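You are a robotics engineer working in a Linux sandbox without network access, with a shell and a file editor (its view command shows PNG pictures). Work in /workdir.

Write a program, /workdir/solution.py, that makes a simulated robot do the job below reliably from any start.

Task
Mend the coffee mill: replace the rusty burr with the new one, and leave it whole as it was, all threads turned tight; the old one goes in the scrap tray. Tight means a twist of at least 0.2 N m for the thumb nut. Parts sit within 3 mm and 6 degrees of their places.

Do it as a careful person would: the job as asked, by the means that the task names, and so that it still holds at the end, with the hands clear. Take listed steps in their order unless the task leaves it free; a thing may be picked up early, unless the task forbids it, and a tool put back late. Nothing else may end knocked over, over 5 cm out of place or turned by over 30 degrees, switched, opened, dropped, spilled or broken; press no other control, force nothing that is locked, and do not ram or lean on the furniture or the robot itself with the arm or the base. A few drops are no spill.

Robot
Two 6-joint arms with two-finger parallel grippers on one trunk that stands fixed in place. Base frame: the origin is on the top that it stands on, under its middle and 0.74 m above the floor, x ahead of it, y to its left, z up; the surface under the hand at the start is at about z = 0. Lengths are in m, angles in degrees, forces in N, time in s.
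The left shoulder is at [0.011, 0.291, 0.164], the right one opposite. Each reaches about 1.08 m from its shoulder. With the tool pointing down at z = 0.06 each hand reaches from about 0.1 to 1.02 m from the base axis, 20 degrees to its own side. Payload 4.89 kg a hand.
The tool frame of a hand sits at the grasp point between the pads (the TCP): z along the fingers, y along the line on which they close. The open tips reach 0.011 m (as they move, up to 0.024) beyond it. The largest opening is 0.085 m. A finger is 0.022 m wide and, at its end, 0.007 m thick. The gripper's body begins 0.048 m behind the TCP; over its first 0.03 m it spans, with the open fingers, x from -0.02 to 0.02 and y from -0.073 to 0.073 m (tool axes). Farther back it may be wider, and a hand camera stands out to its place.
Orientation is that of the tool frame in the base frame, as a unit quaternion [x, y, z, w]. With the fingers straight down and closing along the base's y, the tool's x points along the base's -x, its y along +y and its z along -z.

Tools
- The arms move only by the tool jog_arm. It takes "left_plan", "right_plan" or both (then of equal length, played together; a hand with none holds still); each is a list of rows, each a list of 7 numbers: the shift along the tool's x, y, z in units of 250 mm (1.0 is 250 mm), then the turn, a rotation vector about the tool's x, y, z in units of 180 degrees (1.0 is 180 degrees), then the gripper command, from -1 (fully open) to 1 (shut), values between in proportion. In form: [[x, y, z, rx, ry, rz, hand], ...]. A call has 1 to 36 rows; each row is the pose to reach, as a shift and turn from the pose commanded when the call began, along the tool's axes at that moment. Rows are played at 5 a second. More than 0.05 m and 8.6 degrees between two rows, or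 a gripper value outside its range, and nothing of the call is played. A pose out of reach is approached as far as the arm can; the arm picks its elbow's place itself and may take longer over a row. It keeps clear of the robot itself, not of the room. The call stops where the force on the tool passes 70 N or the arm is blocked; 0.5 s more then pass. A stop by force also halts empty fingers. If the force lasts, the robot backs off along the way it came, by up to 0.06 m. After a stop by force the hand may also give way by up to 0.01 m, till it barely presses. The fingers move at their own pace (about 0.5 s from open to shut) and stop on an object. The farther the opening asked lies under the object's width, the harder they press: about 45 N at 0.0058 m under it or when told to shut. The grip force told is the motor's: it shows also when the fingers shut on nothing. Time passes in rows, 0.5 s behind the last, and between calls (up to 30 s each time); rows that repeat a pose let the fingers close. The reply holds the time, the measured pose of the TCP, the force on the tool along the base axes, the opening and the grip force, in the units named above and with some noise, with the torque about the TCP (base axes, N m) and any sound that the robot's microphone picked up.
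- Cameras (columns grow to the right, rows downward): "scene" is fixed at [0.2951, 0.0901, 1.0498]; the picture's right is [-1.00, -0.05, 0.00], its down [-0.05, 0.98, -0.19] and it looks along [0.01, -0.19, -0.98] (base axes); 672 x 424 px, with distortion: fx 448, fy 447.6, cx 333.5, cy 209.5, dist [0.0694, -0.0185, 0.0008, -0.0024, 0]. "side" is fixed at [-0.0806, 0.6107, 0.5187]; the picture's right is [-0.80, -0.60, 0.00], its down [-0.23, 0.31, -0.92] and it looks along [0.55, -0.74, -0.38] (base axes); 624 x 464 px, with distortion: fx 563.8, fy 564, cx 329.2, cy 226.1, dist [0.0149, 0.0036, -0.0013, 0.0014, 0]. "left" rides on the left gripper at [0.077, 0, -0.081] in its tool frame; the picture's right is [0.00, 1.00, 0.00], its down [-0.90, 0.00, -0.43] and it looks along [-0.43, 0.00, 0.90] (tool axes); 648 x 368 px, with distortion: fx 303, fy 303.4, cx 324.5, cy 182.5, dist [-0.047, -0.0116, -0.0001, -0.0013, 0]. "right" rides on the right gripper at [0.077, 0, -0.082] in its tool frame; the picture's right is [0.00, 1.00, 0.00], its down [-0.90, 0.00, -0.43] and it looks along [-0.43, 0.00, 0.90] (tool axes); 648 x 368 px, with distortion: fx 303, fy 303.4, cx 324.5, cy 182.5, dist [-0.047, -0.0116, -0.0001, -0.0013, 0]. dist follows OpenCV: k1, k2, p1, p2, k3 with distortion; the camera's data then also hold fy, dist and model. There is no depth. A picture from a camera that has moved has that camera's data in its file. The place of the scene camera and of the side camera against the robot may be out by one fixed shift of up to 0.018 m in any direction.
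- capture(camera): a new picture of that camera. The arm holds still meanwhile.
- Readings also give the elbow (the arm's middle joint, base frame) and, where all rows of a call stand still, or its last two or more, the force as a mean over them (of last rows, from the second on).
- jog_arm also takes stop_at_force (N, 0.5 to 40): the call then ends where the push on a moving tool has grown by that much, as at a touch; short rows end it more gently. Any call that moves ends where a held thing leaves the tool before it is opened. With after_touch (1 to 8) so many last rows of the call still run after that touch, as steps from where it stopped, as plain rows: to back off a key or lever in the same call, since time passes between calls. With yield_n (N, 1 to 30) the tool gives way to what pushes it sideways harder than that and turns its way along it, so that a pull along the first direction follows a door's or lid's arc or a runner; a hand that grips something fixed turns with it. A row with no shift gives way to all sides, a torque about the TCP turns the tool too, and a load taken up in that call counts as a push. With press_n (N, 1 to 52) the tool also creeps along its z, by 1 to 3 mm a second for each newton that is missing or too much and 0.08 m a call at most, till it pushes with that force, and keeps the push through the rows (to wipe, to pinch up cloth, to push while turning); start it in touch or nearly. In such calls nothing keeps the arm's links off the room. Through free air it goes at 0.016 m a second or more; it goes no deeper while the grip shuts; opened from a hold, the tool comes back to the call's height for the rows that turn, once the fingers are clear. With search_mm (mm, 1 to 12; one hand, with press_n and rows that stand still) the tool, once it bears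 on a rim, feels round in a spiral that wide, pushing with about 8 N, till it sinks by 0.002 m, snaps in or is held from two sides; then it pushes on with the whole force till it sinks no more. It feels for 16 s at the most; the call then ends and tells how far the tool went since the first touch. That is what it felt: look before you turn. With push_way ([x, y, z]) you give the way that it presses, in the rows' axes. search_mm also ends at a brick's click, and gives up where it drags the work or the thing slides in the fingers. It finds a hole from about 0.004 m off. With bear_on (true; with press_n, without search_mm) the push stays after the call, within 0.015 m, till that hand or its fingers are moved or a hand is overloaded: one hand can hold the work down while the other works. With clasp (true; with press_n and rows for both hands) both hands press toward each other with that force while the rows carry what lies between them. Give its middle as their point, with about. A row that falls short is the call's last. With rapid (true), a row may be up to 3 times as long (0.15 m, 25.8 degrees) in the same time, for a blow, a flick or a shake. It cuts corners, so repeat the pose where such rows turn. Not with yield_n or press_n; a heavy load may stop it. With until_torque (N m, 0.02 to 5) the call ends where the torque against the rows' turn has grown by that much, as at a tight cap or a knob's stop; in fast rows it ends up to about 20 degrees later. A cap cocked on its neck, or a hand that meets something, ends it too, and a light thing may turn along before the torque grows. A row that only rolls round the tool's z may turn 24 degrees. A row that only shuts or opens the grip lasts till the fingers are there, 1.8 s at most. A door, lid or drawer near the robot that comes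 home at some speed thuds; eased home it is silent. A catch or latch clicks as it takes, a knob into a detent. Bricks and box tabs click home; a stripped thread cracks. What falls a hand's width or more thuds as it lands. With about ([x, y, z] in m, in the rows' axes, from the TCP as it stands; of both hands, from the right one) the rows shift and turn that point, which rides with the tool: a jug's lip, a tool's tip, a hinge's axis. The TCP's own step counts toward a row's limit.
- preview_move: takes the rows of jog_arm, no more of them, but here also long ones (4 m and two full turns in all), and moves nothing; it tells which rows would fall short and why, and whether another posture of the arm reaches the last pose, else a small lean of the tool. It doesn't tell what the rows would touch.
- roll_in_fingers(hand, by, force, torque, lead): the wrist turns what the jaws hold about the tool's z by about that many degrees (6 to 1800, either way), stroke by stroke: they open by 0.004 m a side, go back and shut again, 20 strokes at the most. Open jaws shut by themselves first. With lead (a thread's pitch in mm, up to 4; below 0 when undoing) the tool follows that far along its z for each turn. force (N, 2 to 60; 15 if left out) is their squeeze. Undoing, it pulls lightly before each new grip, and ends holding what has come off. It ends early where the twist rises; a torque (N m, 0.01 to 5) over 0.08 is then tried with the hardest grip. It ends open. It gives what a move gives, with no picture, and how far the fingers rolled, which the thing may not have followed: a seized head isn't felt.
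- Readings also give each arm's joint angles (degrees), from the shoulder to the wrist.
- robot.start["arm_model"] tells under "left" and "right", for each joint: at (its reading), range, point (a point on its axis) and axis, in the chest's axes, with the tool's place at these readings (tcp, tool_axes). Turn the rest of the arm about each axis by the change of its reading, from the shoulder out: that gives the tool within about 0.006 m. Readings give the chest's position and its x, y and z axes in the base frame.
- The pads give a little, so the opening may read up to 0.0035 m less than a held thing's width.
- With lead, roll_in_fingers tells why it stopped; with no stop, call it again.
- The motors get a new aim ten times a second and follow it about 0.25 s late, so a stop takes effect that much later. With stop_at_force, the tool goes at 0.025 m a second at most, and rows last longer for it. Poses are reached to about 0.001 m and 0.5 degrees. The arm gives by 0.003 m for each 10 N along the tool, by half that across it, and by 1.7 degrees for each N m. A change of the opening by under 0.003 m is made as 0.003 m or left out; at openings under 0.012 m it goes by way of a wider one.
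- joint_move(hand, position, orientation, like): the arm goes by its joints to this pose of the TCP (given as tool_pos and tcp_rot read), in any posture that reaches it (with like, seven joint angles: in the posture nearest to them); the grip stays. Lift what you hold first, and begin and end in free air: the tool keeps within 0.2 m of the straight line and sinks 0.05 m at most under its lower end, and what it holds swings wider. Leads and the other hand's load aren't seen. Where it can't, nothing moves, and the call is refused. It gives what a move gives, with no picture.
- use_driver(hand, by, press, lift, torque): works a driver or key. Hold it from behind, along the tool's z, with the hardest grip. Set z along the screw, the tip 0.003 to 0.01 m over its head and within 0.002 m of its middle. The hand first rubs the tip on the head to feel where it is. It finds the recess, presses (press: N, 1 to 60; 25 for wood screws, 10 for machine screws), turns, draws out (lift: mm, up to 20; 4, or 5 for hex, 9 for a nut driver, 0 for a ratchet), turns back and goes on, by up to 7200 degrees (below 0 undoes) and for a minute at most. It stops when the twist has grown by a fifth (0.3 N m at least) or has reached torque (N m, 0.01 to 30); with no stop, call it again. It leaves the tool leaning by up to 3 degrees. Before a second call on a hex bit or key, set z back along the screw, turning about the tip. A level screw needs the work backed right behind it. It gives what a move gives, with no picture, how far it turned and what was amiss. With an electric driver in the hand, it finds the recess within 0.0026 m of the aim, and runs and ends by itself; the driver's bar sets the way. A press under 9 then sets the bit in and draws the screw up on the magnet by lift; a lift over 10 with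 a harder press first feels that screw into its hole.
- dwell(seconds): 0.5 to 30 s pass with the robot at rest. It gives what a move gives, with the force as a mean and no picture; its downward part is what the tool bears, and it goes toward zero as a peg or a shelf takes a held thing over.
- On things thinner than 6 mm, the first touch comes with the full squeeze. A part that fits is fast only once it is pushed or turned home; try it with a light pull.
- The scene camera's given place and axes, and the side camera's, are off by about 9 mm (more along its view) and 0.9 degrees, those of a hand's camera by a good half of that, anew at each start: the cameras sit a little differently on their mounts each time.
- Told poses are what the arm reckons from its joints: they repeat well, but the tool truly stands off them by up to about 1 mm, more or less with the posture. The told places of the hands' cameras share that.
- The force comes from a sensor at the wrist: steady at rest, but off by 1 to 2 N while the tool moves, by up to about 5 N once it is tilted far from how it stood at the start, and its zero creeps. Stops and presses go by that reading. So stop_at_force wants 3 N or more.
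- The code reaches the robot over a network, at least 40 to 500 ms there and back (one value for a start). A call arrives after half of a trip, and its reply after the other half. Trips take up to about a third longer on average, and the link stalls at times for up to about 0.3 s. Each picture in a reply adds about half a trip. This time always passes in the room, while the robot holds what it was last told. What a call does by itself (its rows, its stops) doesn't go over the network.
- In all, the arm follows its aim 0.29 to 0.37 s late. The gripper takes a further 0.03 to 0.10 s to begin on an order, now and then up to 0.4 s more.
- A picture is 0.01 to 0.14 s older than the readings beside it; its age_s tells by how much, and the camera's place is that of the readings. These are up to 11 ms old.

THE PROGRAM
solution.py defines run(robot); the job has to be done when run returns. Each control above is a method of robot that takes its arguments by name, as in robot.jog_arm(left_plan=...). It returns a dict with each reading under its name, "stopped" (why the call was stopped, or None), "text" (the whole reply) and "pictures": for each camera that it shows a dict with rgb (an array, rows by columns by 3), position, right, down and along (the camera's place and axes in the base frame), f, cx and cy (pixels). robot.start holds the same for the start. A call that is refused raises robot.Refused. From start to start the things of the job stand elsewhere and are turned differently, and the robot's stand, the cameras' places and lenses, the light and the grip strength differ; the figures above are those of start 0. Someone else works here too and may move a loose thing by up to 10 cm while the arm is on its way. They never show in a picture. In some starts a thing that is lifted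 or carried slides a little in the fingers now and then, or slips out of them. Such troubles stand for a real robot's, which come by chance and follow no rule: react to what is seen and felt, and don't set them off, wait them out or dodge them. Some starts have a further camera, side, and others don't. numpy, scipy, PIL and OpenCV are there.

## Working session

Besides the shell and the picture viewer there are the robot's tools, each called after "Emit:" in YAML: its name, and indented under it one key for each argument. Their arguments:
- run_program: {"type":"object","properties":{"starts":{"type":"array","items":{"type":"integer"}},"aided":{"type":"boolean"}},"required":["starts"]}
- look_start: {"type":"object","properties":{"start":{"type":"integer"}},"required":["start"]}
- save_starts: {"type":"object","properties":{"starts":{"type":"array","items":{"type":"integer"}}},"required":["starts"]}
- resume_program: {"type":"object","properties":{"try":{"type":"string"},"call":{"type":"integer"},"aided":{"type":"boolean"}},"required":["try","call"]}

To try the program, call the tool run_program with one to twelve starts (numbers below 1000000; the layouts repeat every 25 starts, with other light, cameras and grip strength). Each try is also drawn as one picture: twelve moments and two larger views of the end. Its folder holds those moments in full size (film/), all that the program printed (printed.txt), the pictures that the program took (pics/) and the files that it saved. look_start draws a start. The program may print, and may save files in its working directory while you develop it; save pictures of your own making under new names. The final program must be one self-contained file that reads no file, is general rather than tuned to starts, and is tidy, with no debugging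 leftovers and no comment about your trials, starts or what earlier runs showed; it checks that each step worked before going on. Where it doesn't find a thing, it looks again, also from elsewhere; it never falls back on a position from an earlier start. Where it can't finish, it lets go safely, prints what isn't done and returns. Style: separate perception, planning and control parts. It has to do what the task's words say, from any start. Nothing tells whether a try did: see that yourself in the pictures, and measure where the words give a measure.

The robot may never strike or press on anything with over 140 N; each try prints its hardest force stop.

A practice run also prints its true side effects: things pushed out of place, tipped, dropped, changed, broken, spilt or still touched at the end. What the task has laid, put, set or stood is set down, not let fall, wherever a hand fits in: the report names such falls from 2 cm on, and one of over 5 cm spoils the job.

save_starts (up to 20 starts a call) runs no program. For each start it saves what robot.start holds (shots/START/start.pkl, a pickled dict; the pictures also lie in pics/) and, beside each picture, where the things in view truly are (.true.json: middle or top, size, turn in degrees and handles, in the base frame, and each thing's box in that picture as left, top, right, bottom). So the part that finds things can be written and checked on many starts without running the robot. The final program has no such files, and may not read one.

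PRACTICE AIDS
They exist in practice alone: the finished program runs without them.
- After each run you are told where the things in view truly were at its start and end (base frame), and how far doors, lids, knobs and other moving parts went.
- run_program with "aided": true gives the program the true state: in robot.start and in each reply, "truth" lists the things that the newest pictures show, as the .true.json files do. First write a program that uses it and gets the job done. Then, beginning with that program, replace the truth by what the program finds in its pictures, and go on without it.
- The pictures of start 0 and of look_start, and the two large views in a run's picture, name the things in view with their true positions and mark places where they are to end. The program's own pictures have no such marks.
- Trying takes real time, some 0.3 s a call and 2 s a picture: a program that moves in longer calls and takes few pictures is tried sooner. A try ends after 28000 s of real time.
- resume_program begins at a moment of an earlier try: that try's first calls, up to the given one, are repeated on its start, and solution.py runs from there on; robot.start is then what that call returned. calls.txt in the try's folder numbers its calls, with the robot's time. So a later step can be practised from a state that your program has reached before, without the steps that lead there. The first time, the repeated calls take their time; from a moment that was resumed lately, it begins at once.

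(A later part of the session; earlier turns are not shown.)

Emit:
run_program:
  starts: [2]
  aided: true

```text
start 2: the program ran to its end; ended at 513 s after 247 calls; force stops 0; side effects: none; picture: runs/011_start2/film.png
truly, at the start (base frame, m): coffee mill box middle [0.316, -0.086, 0.096], turned -110.0 degrees; new burr middle [0.214, -0.231, 0.014], turned 68.0 degrees; mill hopper middle [0.316, -0.086, 0.116], turned -110.0 degrees; hopper cover middle [0.316, -0.086, 0.152], turned -110.0 degrees; mill crank middle [0.301, -0.125, 0.186], turned -110.0 degrees; thumb nut middle [0.316, -0.086, 0.193], turned -110.0 degrees; scrap tray top [0.21, 0.23, 0.004], turned -90.0 degrees; leaflet middle [0.538, -0.214, 0.133], turned -83.0 degrees
truly, at the end (base frame, m): coffee mill box middle [0.317, -0.087, 0.096], turned -111.0 degrees; new burr middle [0.317, -0.087, 0.104], turned 63.0 degrees; mill hopper middle [0.316, -0.088, 0.116], turned -108.0 degrees; hopper cover middle [0.316, -0.088, 0.151], turned -111.0 degrees; mill crank middle [0.299, -0.125, 0.186], turned -115.0 degrees; thumb nut middle [0.317, -0.087, 0.193], turned 71.0 degrees; rusty burr middle [0.21, 0.229, 0.018], turned -166.0 degrees; scrap tray top [0.21, 0.23, 0.004], turned -90.0 degrees; leaflet middle [0.538, -0.214, 0.133], turned -83.0 degrees
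[93] Trying again: the fingers met something on the way to the rusty burr.
[97] Trying again: the fingers met something on the way to the rusty burr.
[194] Trying again: the thumb nut has slid in the fingers.
[209] Trying again: the thumb nut has slid in the fingers.
[246] The mill is mended.
```

```bash
cd /workdir; grep -v " capture$" runs/011_start2/trace.txt | grep -v "find leaflet\|find scrap" | sed 's/ the force on the tool changed.*//; s/(left hand)://' | cut -c1-200 | head -150
```

```text
1 survey t 1.7 l [0.3599, 0.1497, 0.3998] F [0.9, -0.2, 0.8] Tz -0.01 w 0.0853 g 0.0 q6 19.6
3 survey t 7.2 r [-0.024, -0.2461, 0.6232] F [0.4, 0.6, -0.7] Tz 0.02 w 0.0853 g 0.1 q6 -0.4
4 survey/go_over t 10.2 l [0.29, -0.1997, 0.38] F [0.7, 0.6, 0.5] Tz 0.02 w 0.0853 g 0.1 q6 52.3
      find mill box True u0.80 [0.3141, -0.0802, 0.0] y-19.4 t0.0 ERR [-1.9, 5.8, 0.0] y0.6 truetilt 0 0.2s
6 survey/calibrate/go_over t 12.8 l [0.3293, -0.0667, 0.2601] F [-0.2, -0.3, 0.6] Tz 0.01 w 0.0853 g 0.1 q6 87.2
8 survey/calibrate/go_over t 16.1 l [0.2874, -0.0703, 0.3104] F [1.3, 0.1, -0.1] Tz -0.01 w 0.0853 g 0.1 q6 25.3
10 survey/calibrate/go_over t 19.3 l [0.3137, -0.08, 0.2403] F [0.1, -0.1, 0.3] Tz 0.0 w 0.0853 g 0.1 q6 -30.8
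12 survey/calibrate/go_over t 22.3 l [0.2988, -0.0935, 0.2495] F [0.1, 0.2, 0.3] Tz 0.01 w 0.0853 g 0.1 q6 -88.4
      crank True u0.88 [0.3158, -0.0864, 0.168] y-108.7 t0.0 ERR [0.4, -0.9, 0.5] y1.3 truetilt 0 0.4s
      find new burr True u0.74 [0.2143, -0.2312, -0.0] y0.0 t0.0 ERR [0.3, -0.2, -0.0] y0.0 truetilt 0 0.3s
14 undo_nut/reach_round/go_over t 25.6 l [0.3152, -0.0862, 0.2524] F [-0.2, -0.3, 0.6] Tz 0.0 w 0.0464 g 0.1 q6 -90.2
      find thumb nut True u0.90 [0.3157, -0.087, 0.0] y-19.9 t0.0 ERR [-0.3, -1.0, 0.0] y0.1 truetilt 0 0.0s
16 undo_nut/reach_round/slide t 28.7 l [0.3157, -0.087, 0.2077] F [-0.1, 0.0, 0.7] Tz 0.02 w 0.0464 g 0.2 q6 -90.1
      find thumb nut True u0.81 [0.316, -0.0869, 0.0] y-19.9 t0.0 ERR [-0.0, -0.9, 0.0] y0.1 truetilt 0 0.0s
18 undo_nut/reach_round/slide t 29.8 l [0.3157, -0.086, 0.2076] F [-0.3, -0.4, 0.8] Tz 0.02 w 0.0464 g 0.0 q6 -90.2
19 undo_nut/stroke/roll t 31.8 l [0.316, -0.0872, 0.208] F [-0.1, 0.1, 0.5] Tz 0.01 w 0.0384 g 0.1 q6 -166.2
20 undo_nut/stroke/roll t 36.3 l [0.3158, -0.0858, 0.2088] F [-0.5, 4.1, 1.3] Tz -0.03 w 0.026 g 9.2 q6 165.8
21 undo_nut/stroke/roll t 40.9 l [0.3159, -0.0873, 0.2084] F [0.3, 0.6, 0.6] Tz 0.01 w 0.0384 g 0.1 q6 -166.0
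22 undo_nut/stroke/roll t 45.3 l [0.3156, -0.086, 0.2097] F [-0.5, 4.2, 1.6] Tz -0.03 w 0.026 g 9.2 q6 166.3
23 undo_nut/stroke/roll t 49.9 l [0.3163, -0.0873, 0.2094] F [-0.2, 0.0, 0.8] Tz 0.0 w 0.0376 g 0.1 q6 -166.0
24 undo_nut/stroke/roll t 54.0 l [0.3155, -0.086, 0.2109] F [-0.1, 3.7, 1.4] Tz -0.03 w 0.026 g 9.0 q6 165.8
25 undo_nut/stroke/roll t 58.2 l [0.3161, -0.0874, 0.2105] F [0.4, -0.1, 0.6] Tz 0.01 w 0.0389 g 0.1 q6 -166.1
26 undo_nut/stroke/roll t 62.3 l [0.3156, -0.0859, 0.2122] F [0.2, 3.7, 1.5] Tz -0.03 w 0.026 g 8.6 q6 166.2
27 undo_nut/stroke/roll t 66.5 l [0.3163, -0.0872, 0.2119] F [-0.3, -0.1, 0.5] Tz 0.0 w 0.0376 g 0.1 q6 -166.2
28 undo_nut/stroke/roll t 70.6 l [0.3156, -0.0863, 0.2131] F [-1.0, 3.7, 1.3] Tz -0.03 w 0.026 g 8.7 q6 166.3
29 undo_nut/stroke/roll t 74.8 l [0.3163, -0.0875, 0.2133] F [-0.5, 0.2, 0.0] Tz 0.0 w 0.0376 g 0.0 q6 -165.9
30 undo_nut/stroke/roll t 78.9 l [0.3156, -0.0863, 0.2144] F [-0.7, 3.6, 1.3] Tz -0.03 w 0.026 g 8.8 q6 165.8
31 undo_nut/stroke/roll t 83.1 l [0.3159, -0.0876, 0.2144] F [-0.4, -0.1, 0.3] Tz 0.0 w 0.0389 g 0.0 q6 -165.8
32 undo_nut/stroke/roll t 87.2 l [0.3156, -0.0865, 0.2158] F [-0.6, 3.1, 0.4] Tz 0.0 w 0.026 g 8.6 q6 166.1
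33 undo_nut/nut_is_free/slide t 88.8 l [0.316, -0.0875, 0.2203] F [0.0, 0.1, -0.4] Tz 0.01 w 0.026 g 9.1 q6 165.9
34 undo_nut/set_opening t 89.9 l [0.316, -0.0874, 0.2212] F [-0.4, 0.1, -0.3] Tz 0.01 w 0.026 g 42.9 q6 165.9
35 undo_nut/take_up/slide t 90.9 l [0.316, -0.0874, 0.2211] F [-0.3, 0.1, -0.5] Tz 0.01 w 0.026 g 42.9 q6 165.9
36 undo_nut/take_up/slide t 92.0 l [0.3157, -0.0874, 0.2393] F [0.2, 0.5, -0.6] Tz 0.0 w 0.026 g 43.1 q6 165.9
37 undo_nut/park/carry_over/go_over t 97.3 l [0.3153, 0.0751, 0.0863] F [-0.2, 0.3, -0.1] Tz -0.01 w 0.026 g 42.8 q6 65.2
      load thumb nut u0.72 slip [0.1, -0.2, 1.7] [0.0, -1.2, 0.0] [0.3148, 0.0747, 0.0589] y149.9 t1.0 ERR [0.8, -0.3, -1.1] y-0.0 truetilt 0
39 undo_nut/park/set_down/slide t 98.5 l [0.3155, 0.075, 0.0559] F [0.0, 0.2, 0.0] Tz 0.02 w 0.026 g 42.3 q6 65.2
40 undo_nut/park/set_down/slide t 101.1 l [0.3153, 0.075, 0.0258] F [-0.3, 0.0, 1.3] Tz 0.0 w 0.026 g 43.4 q6 65.2 stopped in row 8 
41 undo_nut/park/set_down/let_go/set_opening t 102.2 l [0.3153, 0.075, 0.0258] F [-0.1, 0.2, 1.1] Tz 0.0 w 0.046 g 0.1 q6 65.2
42 undo_nut/park/set_down/slide t 104.0 l [0.3151, 0.075, 0.0858] F [-0.4, 0.0, 0.1] Tz 0.0 w 0.046 g 0.1 q6 65.2
      find thumb nut True u0.94 [0.3144, 0.0735, -0.0] y150.0 t0.0 ERR [0.4, -1.5, -0.0] y0.0 truetilt 0 0.0s
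44 take_off/pick/reach_round/go_over t 107.3 l [0.3143, -0.0872, 0.2386] F [-0.7, 0.4, 0.6] Tz -0.01 w 0.046 g 0.2 q6 120.0
      find thumb nut True u1.00 [0.3138, 0.0738, -0.0] y150.0 t0.0 ERR [-0.2, -1.2, -0.0] y-0.0 truetilt 0 0.0s
      find crank True u0.87 [0.3155, -0.0873, 0.0] y-19.8 t0.0 ERR [-0.5, -0.3, 0.0] y0.2 truetilt 0 0.0s
      crank True u0.62 [0.3155, -0.0873, 0.1694] y-109.4 t7.0 ERR [0.1, 0.3, 4.9] y0.6 truetilt 7 0.2s
46 take_off/pick/reach_round/slide t 108.6 l [0.3153, -0.087, 0.2402] F [-0.3, 0.3, 0.6] Tz 0.0 w 0.046 g 0.0 q6 120.4
47 take_off/pick/reach_round/slide t 111.8 l [0.3153, -0.0872, 0.1952] F [-0.4, 0.3, 0.9] Tz 0.02 w 0.046 g 0.1 q6 120.4
      find crank True u0.82 [0.3155, -0.0876, 0.0] y-19.8 t0.0 ERR [-0.5, -0.6, 0.0] y0.2 truetilt 0 0.0s
      crank True u0.73 [0.3155, -0.0876, 0.1694] y-109.3 t7.0 ERR [0.1, -0.0, 4.9] y0.7 truetilt 7 0.3s
49 take_off/pick/reach_round/slide t 113.2 l [0.3162, -0.0871, 0.1945] F [-0.3, -0.2, 0.8] Tz 0.01 w 0.046 g 0.0 q6 120.3
50 take_off/pick/set_opening t 114.3 l [0.3158, -0.087, 0.1947] F [-0.2, -0.4, 1.0] Tz 0.02 w 0.026 g 45.1 q6 120.4
51 take_off/pick/take_up/slide t 116.3 l [0.3157, -0.0868, 0.2211] F [-0.4, 0.2, -0.8] Tz 0.0 w 0.026 g 44.0 q6 120.4
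52 take_off/pick/take_up/slide t 117.4 l [0.3155, -0.0868, 0.2395] F [-0.4, -0.5, -0.2] Tz 0.0 w 0.026 g 44.8 q6 120.4
53 take_off/park/carry_over/go_over t 121.0 l [0.1898, 0.0539, 0.0852] F [-0.6, -0.1, 0.6] Tz 0.03 w 0.026 g 44.9 q6 137.3
      find thumb nut True u0.73 [0.3149, 0.0737, -0.0] y150.0 t0.0 ERR [0.9, -1.3, -0.0] y-0.0 truetilt 0 0.0s
      load crank u0.66 slip [0.5, -0.5, -0.2] [0.2, 5.9, -0.2] [0.1897, 0.049, 0.0601] y-90.0 t5.6 ERR [-0.1, -3.0, -0.4] y1.0 truetilt 1
55 take_off/park/set_down/slide t 122.4 l [0.1897, 0.0517, 0.0554] F [-0.1, -0.2, 0.5] Tz 0.01 w 0.026 g 44.9 q6 139.9
56 take_off/park/set_down/slide t 125.0 l [0.1898, 0.0518, 0.0251] F [-0.1, -0.4, 1.0] Tz 0.03 w 0.026 g 44.7 q6 139.8 stopped in row 8 
57 take_off/park/set_down/let_go/set_opening t 126.2 l [0.1898, 0.0518, 0.025] F [-0.4, -0.4, 1.0] Tz 0.01 w 0.046 g 0.1 q6 139.8
58 take_off/park/set_down/slide t 127.9 l [0.1889, 0.0515, 0.0854] F [0.2, -0.3, 0.5] Tz -0.01 w 0.046 g 0.1 q6 139.9
      find thumb nut True u0.73 [0.3149, 0.0737, -0.0] y150.0 t0.0 ERR [0.9, -1.3, -0.0] y-0.0 truetilt 0 0.0s
      find crank True u0.80 [0.1897, 0.0503, -0.0] y-90.3 t0.0 ERR [-0.0, -1.6, -0.5] y0.7 truetilt 0 0.0s
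60 take_off/pick/reach_round/go_over t 131.1 l [0.3148, -0.0887, 0.2388] F [-0.6, 0.2, 0.7] Tz 0.0 w 0.046 g 0.0 q6 120.2
      find thumb nut True u1.00 [0.3137, 0.0738, -0.0] y150.0 t0.0 ERR [-0.3, -1.2, -0.0] y-0.0 truetilt 0 0.0s
      find crank True u0.92 [0.1885, 0.0511, -0.0] y-90.8 t0.0 ERR [-1.3, -0.9, -0.5] y0.2 truetilt 0 0.0s
      find cover True u0.88 [0.3156, -0.0875, 0.0] y-19.8 t0.0 ERR [-0.4, -0.5, 0.0] y0.2 truetilt 0 0.0s
62 take_off/pick/reach_round/slide t 134.8 l [0.3148, -0.0884, 0.1792] F [-0.1, 0.1, 0.4] Tz 0.02 w 0.046 g 0.0 q6 120.1
      find crank True u0.86 [0.1883, 0.0512, -0.0] y-90.7 t0.0 ERR [-1.4, -0.8, -0.5] y0.3 truetilt 0 0.0s
      find cover True u0.82 [0.3157, -0.0875, 0.0] y-19.8 t0.0 ERR [-0.3, -0.5, 0.0] y0.2 truetilt 0 0.0s
64 take_off/pick/reach_round/slide t 135.9 l [0.3164, -0.0869, 0.1791] F [0.1, -0.3, 0.7] Tz 0.0 w 0.046 g 0.1 q6 119.9
65 take_off/pick/set_opening t 137.7 l [0.3164, -0.0869, 0.179] F [-0.3, -0.4, 0.7] Tz 0.01 w 0.0239 g 44.0 q6 119.8
66 take_off/pick/take_up/slide t 141.1 l [0.3161, -0.0867, 0.2399] F [-0.1, -0.2, -1.2] Tz -0.01 w 0.0239 g 44.6 q6 119.8
67 take_off/pick/take_up/slide t 142.2 l [0.3163, -0.0872, 0.2579] F [0.0, -0.1, -0.9] Tz 0.0 w 0.0239 g 44.6 q6 119.8
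68 take_off/park/carry_over/go_over t 146.7 l [0.4404, 0.1004, 0.1043] F [-0.1, -0.2, 0.1] Tz 0.01 w 0.0239 g 44.7 q6 84.6
      find thumb nut True u0.96 [0.3136, 0.0735, -0.0] y150.0 t0.0 ERR [-0.4, -1.5, -0.0] y-0.0 truetilt 0 0.0s
      load cover u1.00 slip [-0.6, -0.6, -0.3] [0.0, -0.9, -0.0] [0.4404, 0.0999, 0.0604] y-29.9 t0.9 ERR [0.4, -1.1, -0.1] y0.0 truetilt 0
70 take_off/park/set_down/slide t 147.9 l [0.4404, 0.1003, 0.0742] F [0.0, 0.0, -0.5] Tz 0.0 w 0.0239 g 45.2 q6 84.6
71 take_off/park/set_down/slide t 150.8 l [0.4402, 0.1004, 0.0442] F [0.3, -0.4, 0.9] Tz 0.01 w 0.0239 g 44.1 q6 84.6 stopped in row 8 
72 take_off/park/set_down/let_go/set_opening t 151.9 l [0.4402, 0.1004, 0.0441] F [-0.3, -0.2, 0.6] Tz 0.0 w 0.0441 g 0.0 q6 84.6
73 take_off/park/set_down/slide t 153.7 l [0.4401, 0.1006, 0.1043] F [-0.4, -0.2, -0.2] Tz 0.01 w 0.0441 g 0.1 q6 84.6
      find thumb nut True u0.98 [0.3136, 0.0735, -0.0] y150.0 t0.0 ERR [-0.4, -1.5, -0.0] y-0.0 truetilt 0 0.0s
      find cover True u1.00 [0.4402, 0.0997, 0.0] y-30.0 t0.0 ERR [0.2, -0.3, -0.5] y0.0 truetilt 0 0.0s
75 take_off/pick/reach_round/go_over t 156.6 l [0.3392, -0.1204, 0.2793] F [0.9, 0.1, 1.4] Tz -0.04 w 0.0151 g 0.1 q6 54.0
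      find new burr True u0.82 [0.2133, -0.2316, -0.0] y-0.0 t0.0 ERR [-0.7, -0.6, -0.0] y-0.0 truetilt 0 0.0s
      find crank True u0.89 [0.1879, 0.0523, -0.0] y-91.1 t0.0 ERR [-1.9, 0.3, -0.5] y-0.1 truetilt 0 0.0s
      find hopper True u0.81 [0.3145, -0.0872, 0.0] y-19.8 t0.0 ERR [-1.5, -0.2, 0.0] y0.2 truetilt 0 0.0s
77 take_off/pick/reach_round/slide t 163.1 l [0.3386, -0.1206, 0.1545] F [0.9, -0.2, 2.1] Tz -0.03 w 0.0151 g 0.1 q6 54.1
      find new burr True u0.83 [0.2132, -0.2322, -0.0] y0.0 t0.0 ERR [-0.8, -1.2, -0.0] y0.0 truetilt 0 0.0s
      find crank True u0.81 [0.1876, 0.0524, -0.0] y-91.1 t0.0 ERR [-2.2, 0.4, -0.5] y-0.1 truetilt 0 0.0s
      find hopper True u0.89 [0.3148, -0.0875, 0.0] y-19.9 t0.0 ERR [-1.2, -0.5, 0.0] y0.1 truetilt 0 0.0s
79 take_off/pick/reach_round/slide t 164.3 l [0.3385, -0.1208, 0.1534] F [1.0, -0.4, 2.4] Tz -0.06 w 0.0151 g 0.0 q6 54.1
80 take_off/pick/set_opening t 165.4 l [0.339, -0.1208, 0.154] F [1.9, -0.5, 4.4] Tz -0.06 w 0.0053 g 42.9 q6 53.5
81 take_off/pick/take_up/slide t 170.6 l [0.3392, -0.1207, 0.2594] F [0.8, -0.4, -1.4] Tz -0.07 w 0.0053 g 43.0 q6 53.5
82 take_off/pick/take_up/slide t 171.7 l [0.3392, -0.1208, 0.2778] F [0.9, -0.2, -1.8] Tz -0.06 w 0.0053 g 43.4 q6 53.5
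83 take_off/park/carry_over/go_over t 176.6 l [0.3831, 0.1636, 0.1238] F [1.1, -0.4, -1.0] Tz -0.06 w 0.0053 g 42.9 q6 18.5
      find thumb nut True u0.87 [0.3133, 0.0731, -0.0] y150.0 t0.0 ERR [-0.7, -1.9, -0.0] y-0.0 truetilt 0 0.0s
      load hopper u0.76 slip [0.4, 0.0, -0.5] [-0.0, -0.8, -0.2] [0.3648, 0.2004, 0.0607] y-29.9 t0.9 ERR [-0.2, -0.6, 0.7] y0.0 truetilt 1
85 take_off/park/set_down/slide t 177.9 l [0.3832, 0.1633, 0.0936] F [1.2, -0.3, -0.7] Tz -0.07 w 0.0053 g 42.5 q6 18.5
86 take_off/park/set_down/slide t 180.3 l [0.3837, 0.1627, 0.064] F [0.3, -0.4, 5.5] Tz -0.04 w 0.0053 g 42.8 q6 18.6
87 take_off/park/set_down/let_go/set_opening t 181.8 l [0.3835, 0.1627, 0.064] F [1.0, -0.2, 1.3] Tz -0.04 w 0.0147 g 0.0 q6 18.5
88 take_off/park/set_down/slide t 183.6 l [0.3832, 0.1628, 0.1224] F [1.2, -0.5, 1.5] Tz -0.11 w 0.0147 g 0.1 q6 18.5
      find thumb nut True u0.92 [0.3133, 0.0729, -0.0] y150.0 t0.0 ERR [-0.7, -2.1, -0.0] y-0.0 truetilt 0 0.0s
      find hopper True u1.00 [0.3647, 0.2, 0.0] y-30.0 t0.0 ERR [-0.3, -1.0, 0.0] y-0.0 truetilt 0 0.0s
90 scrap_old_burr/pick/reach_round/go_over t 186.9 l [0.321, -0.0867, 0.2409] F [1.5, 0.1, 0.7] Tz -0.03 w 0.046 g 0.0 q6 38.8
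      find new burr True u0.84 [0.2137, -0.2314, -0.0] y0.0 t0.0 ERR [-0.3, -0.4, -0.0] y0.0 truetilt 0 0.0s
      find crank True u0.93 [0.1884, 0.0522, -0.0] y-91.0 t0.0 ERR [-1.3, 0.2, -0.5] y0.0 truetilt 0 0.0s
      find rusty burr True u0.85 [0.3153, -0.0871, 0.0] y-19.8 t0.0 ERR [-0.7, -0.1, 0.0] y0.2 truetilt 0 0.0s
92 scrap_old_burr/pick/reach_round/slide t 193.2 l [0.3213, -0.0858, 0.1181] F [0.9, 0.6, 2.5] Tz -0.12 w 0.0456 g 0.0 q6 38.7 stopped in row 28 
93 scrap_old_burr/pick/reach_round/rise/slide t 198.0 l [0.321, -0.086, 0.219] F [1.1, -0.3, 1.1] Tz -0.07 w 0.046 g 0.1 q6 38.8
>>>>> Trying again: the fingers met something on the way to the rusty burr.
94 scrap_old_burr/pick/reach_round/go_over t 199.6 l [0.3219, -0.0879, 0.2411] F [1.5, -0.1, 0.4] Tz -0.05 w 0.046 g 0.0 q6 27.5
      find new burr True u0.87 [0.2141, -0.2315, -0.0] y0.0 t0.0 ERR [0.1, -0.5, -0.0] y0.0 truetilt 0 0.0s
      find thumb nut True u1.00 [0.3141, 0.0752, -0.0] y150.0 t0.0 ERR [0.1, 0.2, -0.0] y-0.0 truetilt 0 0.0s
      find crank True u0.93 [0.189, 0.052, -0.0] y-91.2 t0.0 ERR [-0.8, 0.0, -0.5] y-0.2 truetilt 0 0.0s
      find hopper True u1.00 [0.3655, 0.2019, 0.0] y-30.0 t0.0 ERR [0.5, 0.9, 0.0] y-0.0 truetilt 0 0.0s
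      find rusty burr True u0.84 [0.3155, -0.0872, 0.0] y-19.8 t0.0 ERR [-0.5, -0.2, 0.0] y0.2 truetilt 0 0.0s
96 scrap_old_burr/pick/reach_round/slide t 206.1 l [0.3224, -0.0878, 0.1185] F [2.3, 0.7, 1.7] Tz -0.02 w 0.046 g 0.0 q6 27.5 stopped in row 28 
97 scrap_old_burr/pick/reach_round/rise/slide t 210.8 l [0.3222, -0.0878, 0.2185] F [2.0, 0.0, 0.9] Tz -0.02 w 0.046 g 0.1 q6 27.5
>>>>> Trying again: the fingers met something on the way to the rusty burr.
98 scrap_old_burr/pick/reach_round/go_over t 212.6 l [0.3215, -0.0898, 0.2409] F [1.8, 0.0, 0.0] Tz 0.0 w 0.046 g 0.0 q6 17.6
      find new burr True u0.82 [0.214, -0.2316, -0.0] y0.0 t0.0 ERR [0.0, -0.6, -0.0] y0.0 truetilt 0 0.0s
      find thumb nut True u0.97 [0.3141, 0.0752, -0.0] y150.0 t0.0 ERR [0.1, 0.2, -0.0] y-0.0 truetilt 0 0.0s
      find crank True u0.91 [0.189, 0.0521, -0.0] y-91.4 t0.0 ERR [-0.7, 0.1, -0.5] y-0.4 truetilt 0 0.0s
      find hopper True u0.98 [0.3653, 0.2018, -0.0] y-30.0 t0.0 ERR [0.3, 0.8, -0.0] y-0.0 truetilt 0 0.0s
      find rusty burr True u0.78 [0.3155, -0.087, 0.0] y-19.9 t0.0 ERR [-0.5, -0.0, 0.0] y0.1 truetilt 0 0.0s
100 scrap_old_burr/pick/reach_round/slide t 219.3 l [0.3217, -0.0889, 0.1178] F [1.3, 1.4, 5.2] Tz -0.01 w 0.046 g 0.0 q6 17.5
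      find new burr True u0.79 [0.2138, -0.2318, -0.0] y0.0 t0.0 ERR [-0.2, -0.8, -0.0] y0.0 truetilt 0 0.0s
      find thumb nut True u0.84 [0.3139, 0.0757, -0.0] y150.0 t0.0 ERR [-0.1, 0.7, -0.0] y-0.0 truetilt 0 0.0s
      find crank True u0.83 [0.1885, 0.0521, -0.0] y-91.1 t0.0 ERR [-1.2, 0.2, -0.5] y-0.1 truetilt 0 0.0s
      find rusty burr True u0.71 [0.3151, -0.0871, 0.0] y-19.9 t0.0 ERR [-0.9, -0.1, 0.0] y0.1 truetilt 0 0.0s
102 scrap_old_burr/pick/reach_round/slide t 220.4 l [0.321, -0.0891, 0.1141] F [2.3, 0.8, 2.4] Tz 0.0 w 0.0456 g 0.0 q6 17.6
103 scrap_old_burr/pick/set_opening t 222.4 l [0.321, -0.0894, 0.1147] F [4.4, 1.3, 3.9] Tz -0.01 w 0.0367 g 43.0 q6 17.7
104 scrap_old_burr/pick/take_up/slide t 227.6 l [0.321, -0.0892, 0.2198] F [1.9, 0.1, -2.0] Tz 0.0 w 0.0367 g 43.4 q6 17.7
105 scrap_old_burr/pick/take_up/slide t 228.7 l [0.3208, -0.0903, 0.238] F [2.0, 0.3, -1.6] Tz 0.01 w 0.0367 g 43.4 q6 17.7
106 scrap_old_burr/carry_over/go_over t 232.5 l [0.2086, 0.2289, 0.0889] F [1.7, 0.0, -2.4] Tz 0.06 w 0.0367 g 43.5 q6 -27.0
      load rusty burr u0.74 slip [-0.3, -0.4, 0.4] [-0.1, -0.4, -0.1] [0.2076, 0.2348, 0.0635] y-75.0 t0.4 ERR [0.6, -0.2, -0.5] y0.0 truetilt 0
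108 scrap_old_burr/set_down/slide t 233.8 l [0.2118, 0.2232, 0.0584] F [1.6, -0.1, -2.5] Tz 0.05 w 0.0367 g 43.4 q6 -26.7
109 scrap_old_burr/set_down/slide t 236.4 l [0.212, 0.2233, 0.0288] F [1.5, -0.3, -0.7] Tz 0.09 w 0.0367 g 43.4 q6 -26.7 stopped in row 8 
110 scrap_old_burr/set_down/let_go/set_opening t 237.5 l [0.212, 0.2233, 0.0288] F [1.9, -0.1, -1.0] Tz 0.1 w 0.0464 g 0.0 q6 -26.7
111 scrap_old_burr/set_down/slide t 239.3 l [0.2113, 0.2235, 0.088] F [1.7, -0.2, -1.3] Tz 0.06 w 0.0464 g 0.0 q6 -26.7
      find rusty burr True u0.92 [0.2104, 0.229, 0.004] y-75.1 t0.0 ERR [0.4, 0.0, -0.0] y0.0 truetilt 0 0.0s
113 put_on/bring_over_shaft/pick/reach_round/go_over t 245.1 l [0.2198, -0.235, 0.0853] F [2.1, 0.4, 0.4] Tz 0.07 w 0.0464 g 0.0 q6 22.0
      find crank True u0.79 [0.1888, 0.0535, -0.0] y-90.9 t0.0 ERR [-0.9, 1.5, -0.5] y0.1 truetilt 0 0.0s
      find new burr True u0.75 [0.2139, -0.2315, -0.0] y0.0 t0.0 ERR [-0.1, -0.5, -0.0] y0.0 truetilt 0 0.0s
115 put_on/bring_over_shaft/pick/reach_round/slide t 248.8 l [0.2197, -0.2349, 0.025] F [2.3, 0.0, 0.2] Tz 0.06 w 0.0464 g 0.0 q6 22.0
      find new burr True u0.66 [0.2136, -0.2316, 0.0] y0.0 t0.0 ERR [-0.4, -0.6, 0.0] y0.0 truetilt 0 0.2s
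117 put_on/bring_over_shaft/pick/reach_round/slide t 250.0 l [0.2194, -0.2341, 0.0259] F [2.1, -0.2, 0.1] Tz 0.03 w 0.0464 g 0.2 q6 22.0
118 put_on/bring_over_shaft/pick/set_opening t 251.8 l [0.2197, -0.2341, 0.026] F [2.6, -0.4, 0.0] Tz 0.03 w 0.0363 g 45.0 q6 22.0
119 put_on/bring_over_shaft/pick/take_up/slide t 253.4 l [0.2195, -0.2346, 0.0858] F [2.1, -0.1, -1.4] Tz 0.01 w 0.0363 g 44.9 q6 22.0
120 put_on/bring_over_shaft/carry_over/go_over t 256.4 l [0.3204, -0.0913, 0.24] F [2.2, -0.2, -1.7] Tz 0.03 w 0.0363 g 44.2 q6 8.5
      find thumb nut True u1.00 [0.3141, 0.0753, -0.0] y150.0 t0.0 ERR [0.1, 0.3, -0.0] y-0.0 truetilt 0 0.0s
```

```bash
cd /workdir && wc -l src/*.py dev/*.py && cat src/a_geometry.py
```

```text
   258 src/a_geometry.py
   443 src/b_perception.py
   305 src/c_planning.py
   119 src/d_control.py
   444 src/e_job.py
    73 dev/base.py
    19 dev/e1.py
    25 dev/e2.py
    28 dev/e3.py
    64 dev/e4.py
    64 dev/e5.py
    50 dev/e6.py
    26 dev/e7.py
    73 dev/lib0.py
    42 dev/lib1.py
    17 dev/mont.py
    16 dev/p1.py
    17 dev/p2.py
    82 dev/rec.py
    11 dev/tk.py
    30 dev/tp.py
    15 dev/tp2.py
    32 dev/tri.py
  2253 total
"""Mend the coffee mill: strip it, swap the burr, build it up again and tighten the thumb nut.

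The file has five parts: geometry and the models of the things, perception, planning,
control, and the job that ties them together. Lengths are in m, angles in degrees.
"""
import itertools
from dataclasses import dataclass, field

import cv2
import numpy as np
from scipy import ndimage
from scipy.spatial.transform import Rotation

# ======================================================================================
# Geometry and models
# ======================================================================================

UP = np.array([0.0, 0.0, 1.0])
FINGERS_DOWN = np.diag([-1.0, 1.0, -1.0])


def unit(v):
    return v / np.maximum(np.linalg.norm(v, axis=-1, keepdims=True), 1e-12)


def wrap(angle, period=360.0):
    return (angle + period / 2) % period - period / 2


def turn(x=0.0, y=0.0, z=0.0):
    """The matrix of a rotation vector."""
    return cv2.Rodrigues(np.radians([x, y, z]))[0]


def rotation_vector(R):
    return Rotation.from_matrix(R).as_rotvec(degrees=True)


class Pose:
    """A place p and axes R; poses compose with @."""

    def __init__(self, p=(0.0, 0.0, 0.0), R=None):
        self.p = np.array(p, float)
        self.R = np.eye(3) if R is None else R

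    def __matmul__(self, other):
        return Pose(self.apply(other.p), self.R @ other.R)

    def apply(self, points):
        return np.asarray(points) @ self.R.T + self.p

    def inverse(self):
        return Pose(-self.R.T @ self.p, self.R.T)

    def shifted(self, shift):
        return Pose(self.p + shift, self.R)

    def raised(self, height):
        return self.shifted(height * UP)

    @property
    def yaw(self):
        """The turn about the vertical that is left when the tilt is taken out."""
        R = self.R
        return float(np.degrees(np.arctan2(R[1, 0] - R[0, 1], R[0, 0] + R[1, 1])))

    @property
    def tilt(self):
        return float(np.degrees(np.arccos(np.clip(self.R[2, 2], -1, 1))))


def standing(x, y, yaw=0.0, z=0.0):
    return Pose((x, y, z), turn(z=yaw))


def tool_axes(yaw, lean=0.0):
    """Fingers down, turned by yaw; a lean above 0 lifts the camera over the fingertips."""
    return turn(z=yaw) @ FINGERS_DOWN @ turn(y=lean)


def gap(a, b):
    """The level distance between two poses."""
    return float(np.linalg.norm((a.p - b.p)[:2]))


class Solid:
    """A convex piece through level polygons, lowest first, with sample points along its edges."""

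    BEARINGS = np.array([(turn(z=a) @ turn(y=b))[:, 0]
                         for a in range(0, 360, 15) for b in (-60, -30, 0, 30, 60)])

    def __init__(self, material, rings):
        self.material = material
        self.corners = np.vstack(rings)
        n, bands = len(rings[0]), len(rings) - 1
        self.normals = np.vstack([unit(np.cross(np.roll(low, -1, 0) - low, high - low))
                                  for low, high in zip(rings, rings[1:])] + [-UP, UP])
        self.bearings = np.vstack([self.normals, self.BEARINGS])
        self.extents = (self.corners @ self.bearings.T).max(axis=0)
        self.offsets = self.extents[:len(self.normals)]
        edges = []
        for (k, ring), i in itertools.product(enumerate(rings), range(n)):
            j = (i + 1) % n
            above, below = k * n + i if k < bands else -1, (k - 1) * n + i if k else -2
            edges.append((ring[i], ring[j], (above, below)))
            if k < bands:
                edges.append((ring[j], rings[k + 1][j], (above, k * n + j)))
        samples = []
        for a, b, faces in edges:
            count = int(np.clip(np.linalg.norm(b - a) / 0.003, 1, 24))
            samples += [(a + (b - a) * (k + 0.5) / count, unit(b - a), faces) for k in range(count)]
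        self.points, self.tangents, self.faces = map(np.array, zip(*samples))

    def distance(self, points):
        """How far the points are from the piece, at least; below 0 inside."""
        return (points @ self.bearings.T - self.extents).max(axis=-1)

    def outline(self, eye):
        """The edge points on the outline as seen from eye, and their anticlockwise directions."""
        facing = (self.normals @ eye > self.offsets).astype(int)
        sense = facing[self.faces[:, 0]] - facing[self.faces[:, 1]]
        return self.points[sense != 0], (self.tangents * sense[:, None])[sense != 0]

    def entry(self, eye, points, grow):
        """Where the rays from eye (0) through the points (1) enter the piece; inf for a miss."""
        rate = (points - eye) @ self.normals.T
        rate[np.abs(rate) < 1e-12] = 1e-12
        reach = (self.offsets + grow - self.normals @ eye) / rate
        first = np.where(rate < 0, reach, 0).max(axis=1)
        last = np.where(rate > 0, reach, np.inf).min(axis=1)
        return np.where(first < last, first, np.inf)


def circle(radius, z, count, x=0.0):
    angles = 2 * np.pi * np.arange(count) / count
    return np.stack([x + radius * np.cos(angles), radius * np.sin(angles), np.full(count, z)], 1)


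def lathe(material, *profile, x=0.0, sides=32):
    """A body of revolution through (radius, height) pairs."""
    return Solid(material, [circle(r / np.cos(np.pi / sides), z, sides, x) for r, z in profile])


def block(material, xs, ys, zs, top_xs=None, top_ys=None):
    """A box, or a wedge if its top has other limits."""
    def ring(across, along, z):
        (x0, x1), (y0, y1) = sorted(across), sorted(along)
        return np.array([[x0, y0, z], [x1, y0, z], [x1, y1, z], [x0, y1, z]])
    return Solid(material, [ring(xs, ys, zs[0]), ring(top_xs or xs, top_ys or ys, zs[1])])


def plate(material, *profile, longer=0.0, corner=0.002):
    """A body through (half width, height) pairs of squares or oblongs with cut corners."""
    rings = []
    for y, z in profile:
        x = y + longer
        half = np.array([[x, corner - y, z], [x, y - corner, z], [x - corner, y, z], [corner - x, y, z]])
        rings.append(np.vstack([half, half * [-1, -1, 1]]))
    return Solid(material, rings)


@dataclass(eq=False)
class Thing:
    """A model in its own frame: z up from the middle of its foot."""
    name: str
    solids: list
    marks: tuple = ()       # circles (material, radius, height) that show on its upper faces
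    symmetry: float = 0.01  # the least turn that leaves it looking the same
    seat: float = 0.0       # the height of its foot in the whole mill
    corners: np.ndarray = field(init=False)

    def __post_init__(self):
        self.corners = np.vstack([solid.corners for solid in self.solids])

    @property
    def is_round(self):
        return self.symmetry < 1


SHAFT_TOP = 0.192
THREAD_PITCH = 0.00125
THREAD_LENGTH = 0.007
KNOB_X = 0.0837
CRANK_DROOP = 7.0
TRAY_FLOOR = 0.004


def burr_model(name, material):
    return Thing(name, [lathe(material, (0.0175, 0), (0.0175, 0.010), (0.0105, 0.028))],
                 marks=((material, 0.0105, 0.028), ("hole", 0.0045, 0.028)), seat=0.090)


BOX = Thing("mill box",
            [plate("wood", (0.064, 0.002), (0.064, 0.006)),
             plate("wood", (0.055, 0.006), (0.055, 0.078)),
             plate("wood", (0.062, 0.078), (0.062, 0.0825)),
             lathe("black", (0.040, 0.084), (0.040, 0.090), (0.036, 0.096)),
             lathe("steel", (0.004, 0.090), (0.004, SHAFT_TOP), sides=16)], symmetry=90)
NEW_BURR = burr_model("new burr", "steel")
OLD_BURR = burr_model("rusty burr", "rust")
HOPPER = Thing("hopper",
               [lathe("black", (0.029, 0), (0.029, 0.028)),
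                lathe("black", (0.029, 0.028), (0.043, 0.040), (0.043, 0.052), sides=64)],
               seat=0.090)
COVER = Thing("cover",
              [lathe("brass", (0.037, 0), (0.037, 0.007)),
               lathe("brass", (0.0442, 0.008), (0.0442, 0.0088), (0.012, 0.019), sides=64),
               lathe("brass", (0.012, 0.019), (0.012, 0.033))],
              marks=(("hole", 0.0045, 0.033),), seat=0.135)
CRANK = Thing("crank",
              [lathe("steel", (0.013, 0), (0.013, 0.014)),
               block("steel", (0.010, 0.090), (-0.006, 0.006), (0, 0.004)),
               lathe("knob", (0.007, 0.006), (0.0131, 0.020), (0.0128, 0.0315), (0.0075, 0.036),
                     x=KNOB_X, sides=24)],
              marks=(("hole", 0.0045, 0.014),), symmetry=360, seat=0.168)
NUT = Thing("thumb nut",
            [lathe("brass", (0.0138, 0), (0.0138, 0.013), (0.010, 0.0185), (0.004, 0.022))],
            seat=0.182)
TRAY = Thing("scrap tray", [plate("red", (0.055, 0), (0.055, 0.022), longer=0.01, corner=0.007)],
             symmetry=180)
LEAFLET = Thing("leaflet",
                [block("paper", (-0.097, 0.097), (-0.21, 0.21), (0, 0.265), top_xs=(0.050, 0.056))],
                symmetry=360)
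STACK = (OLD_BURR, HOPPER, COVER, CRANK, NUT)

MAX_OPENING = 0.085
PAD_HALF_WIDTH = 0.011


def tip_reach(opening):
    """How far the fingertips stand beyond the TCP; they move on an arc."""
    return 0.024 - 0.0572 + np.sqrt(0.0572 ** 2 - (opening / 2 - 0.006) ** 2)


def finger_model(opening):
    """Both fingers with their links, in the tool's frame."""
    tip, half = tip_reach(opening), opening / 2
    solids = []
    for s in (-1, 1):
        solids += [block("black", (-0.0115, 0.0115), (s * half, s * (half + 0.016)),
                         (tip - 0.040, tip), top_ys=(s * half, s * (half + 0.009))),
                   block("black", (-0.018, 0.018), (s * 0.004, s * 0.075), (-0.075, tip - 0.034),
                         top_xs=(-0.014, 0.014), top_ys=(s * half, s * (half + 0.036)))]
    return Thing("fingers", solids)


class Trouble(Exception):
    """A step cannot be done."""




class NoWay(Trouble):
    """An arm cannot get where a step needs it."""


class Setback(Trouble):
    """A step did not come off, and may be tried anew."""
```

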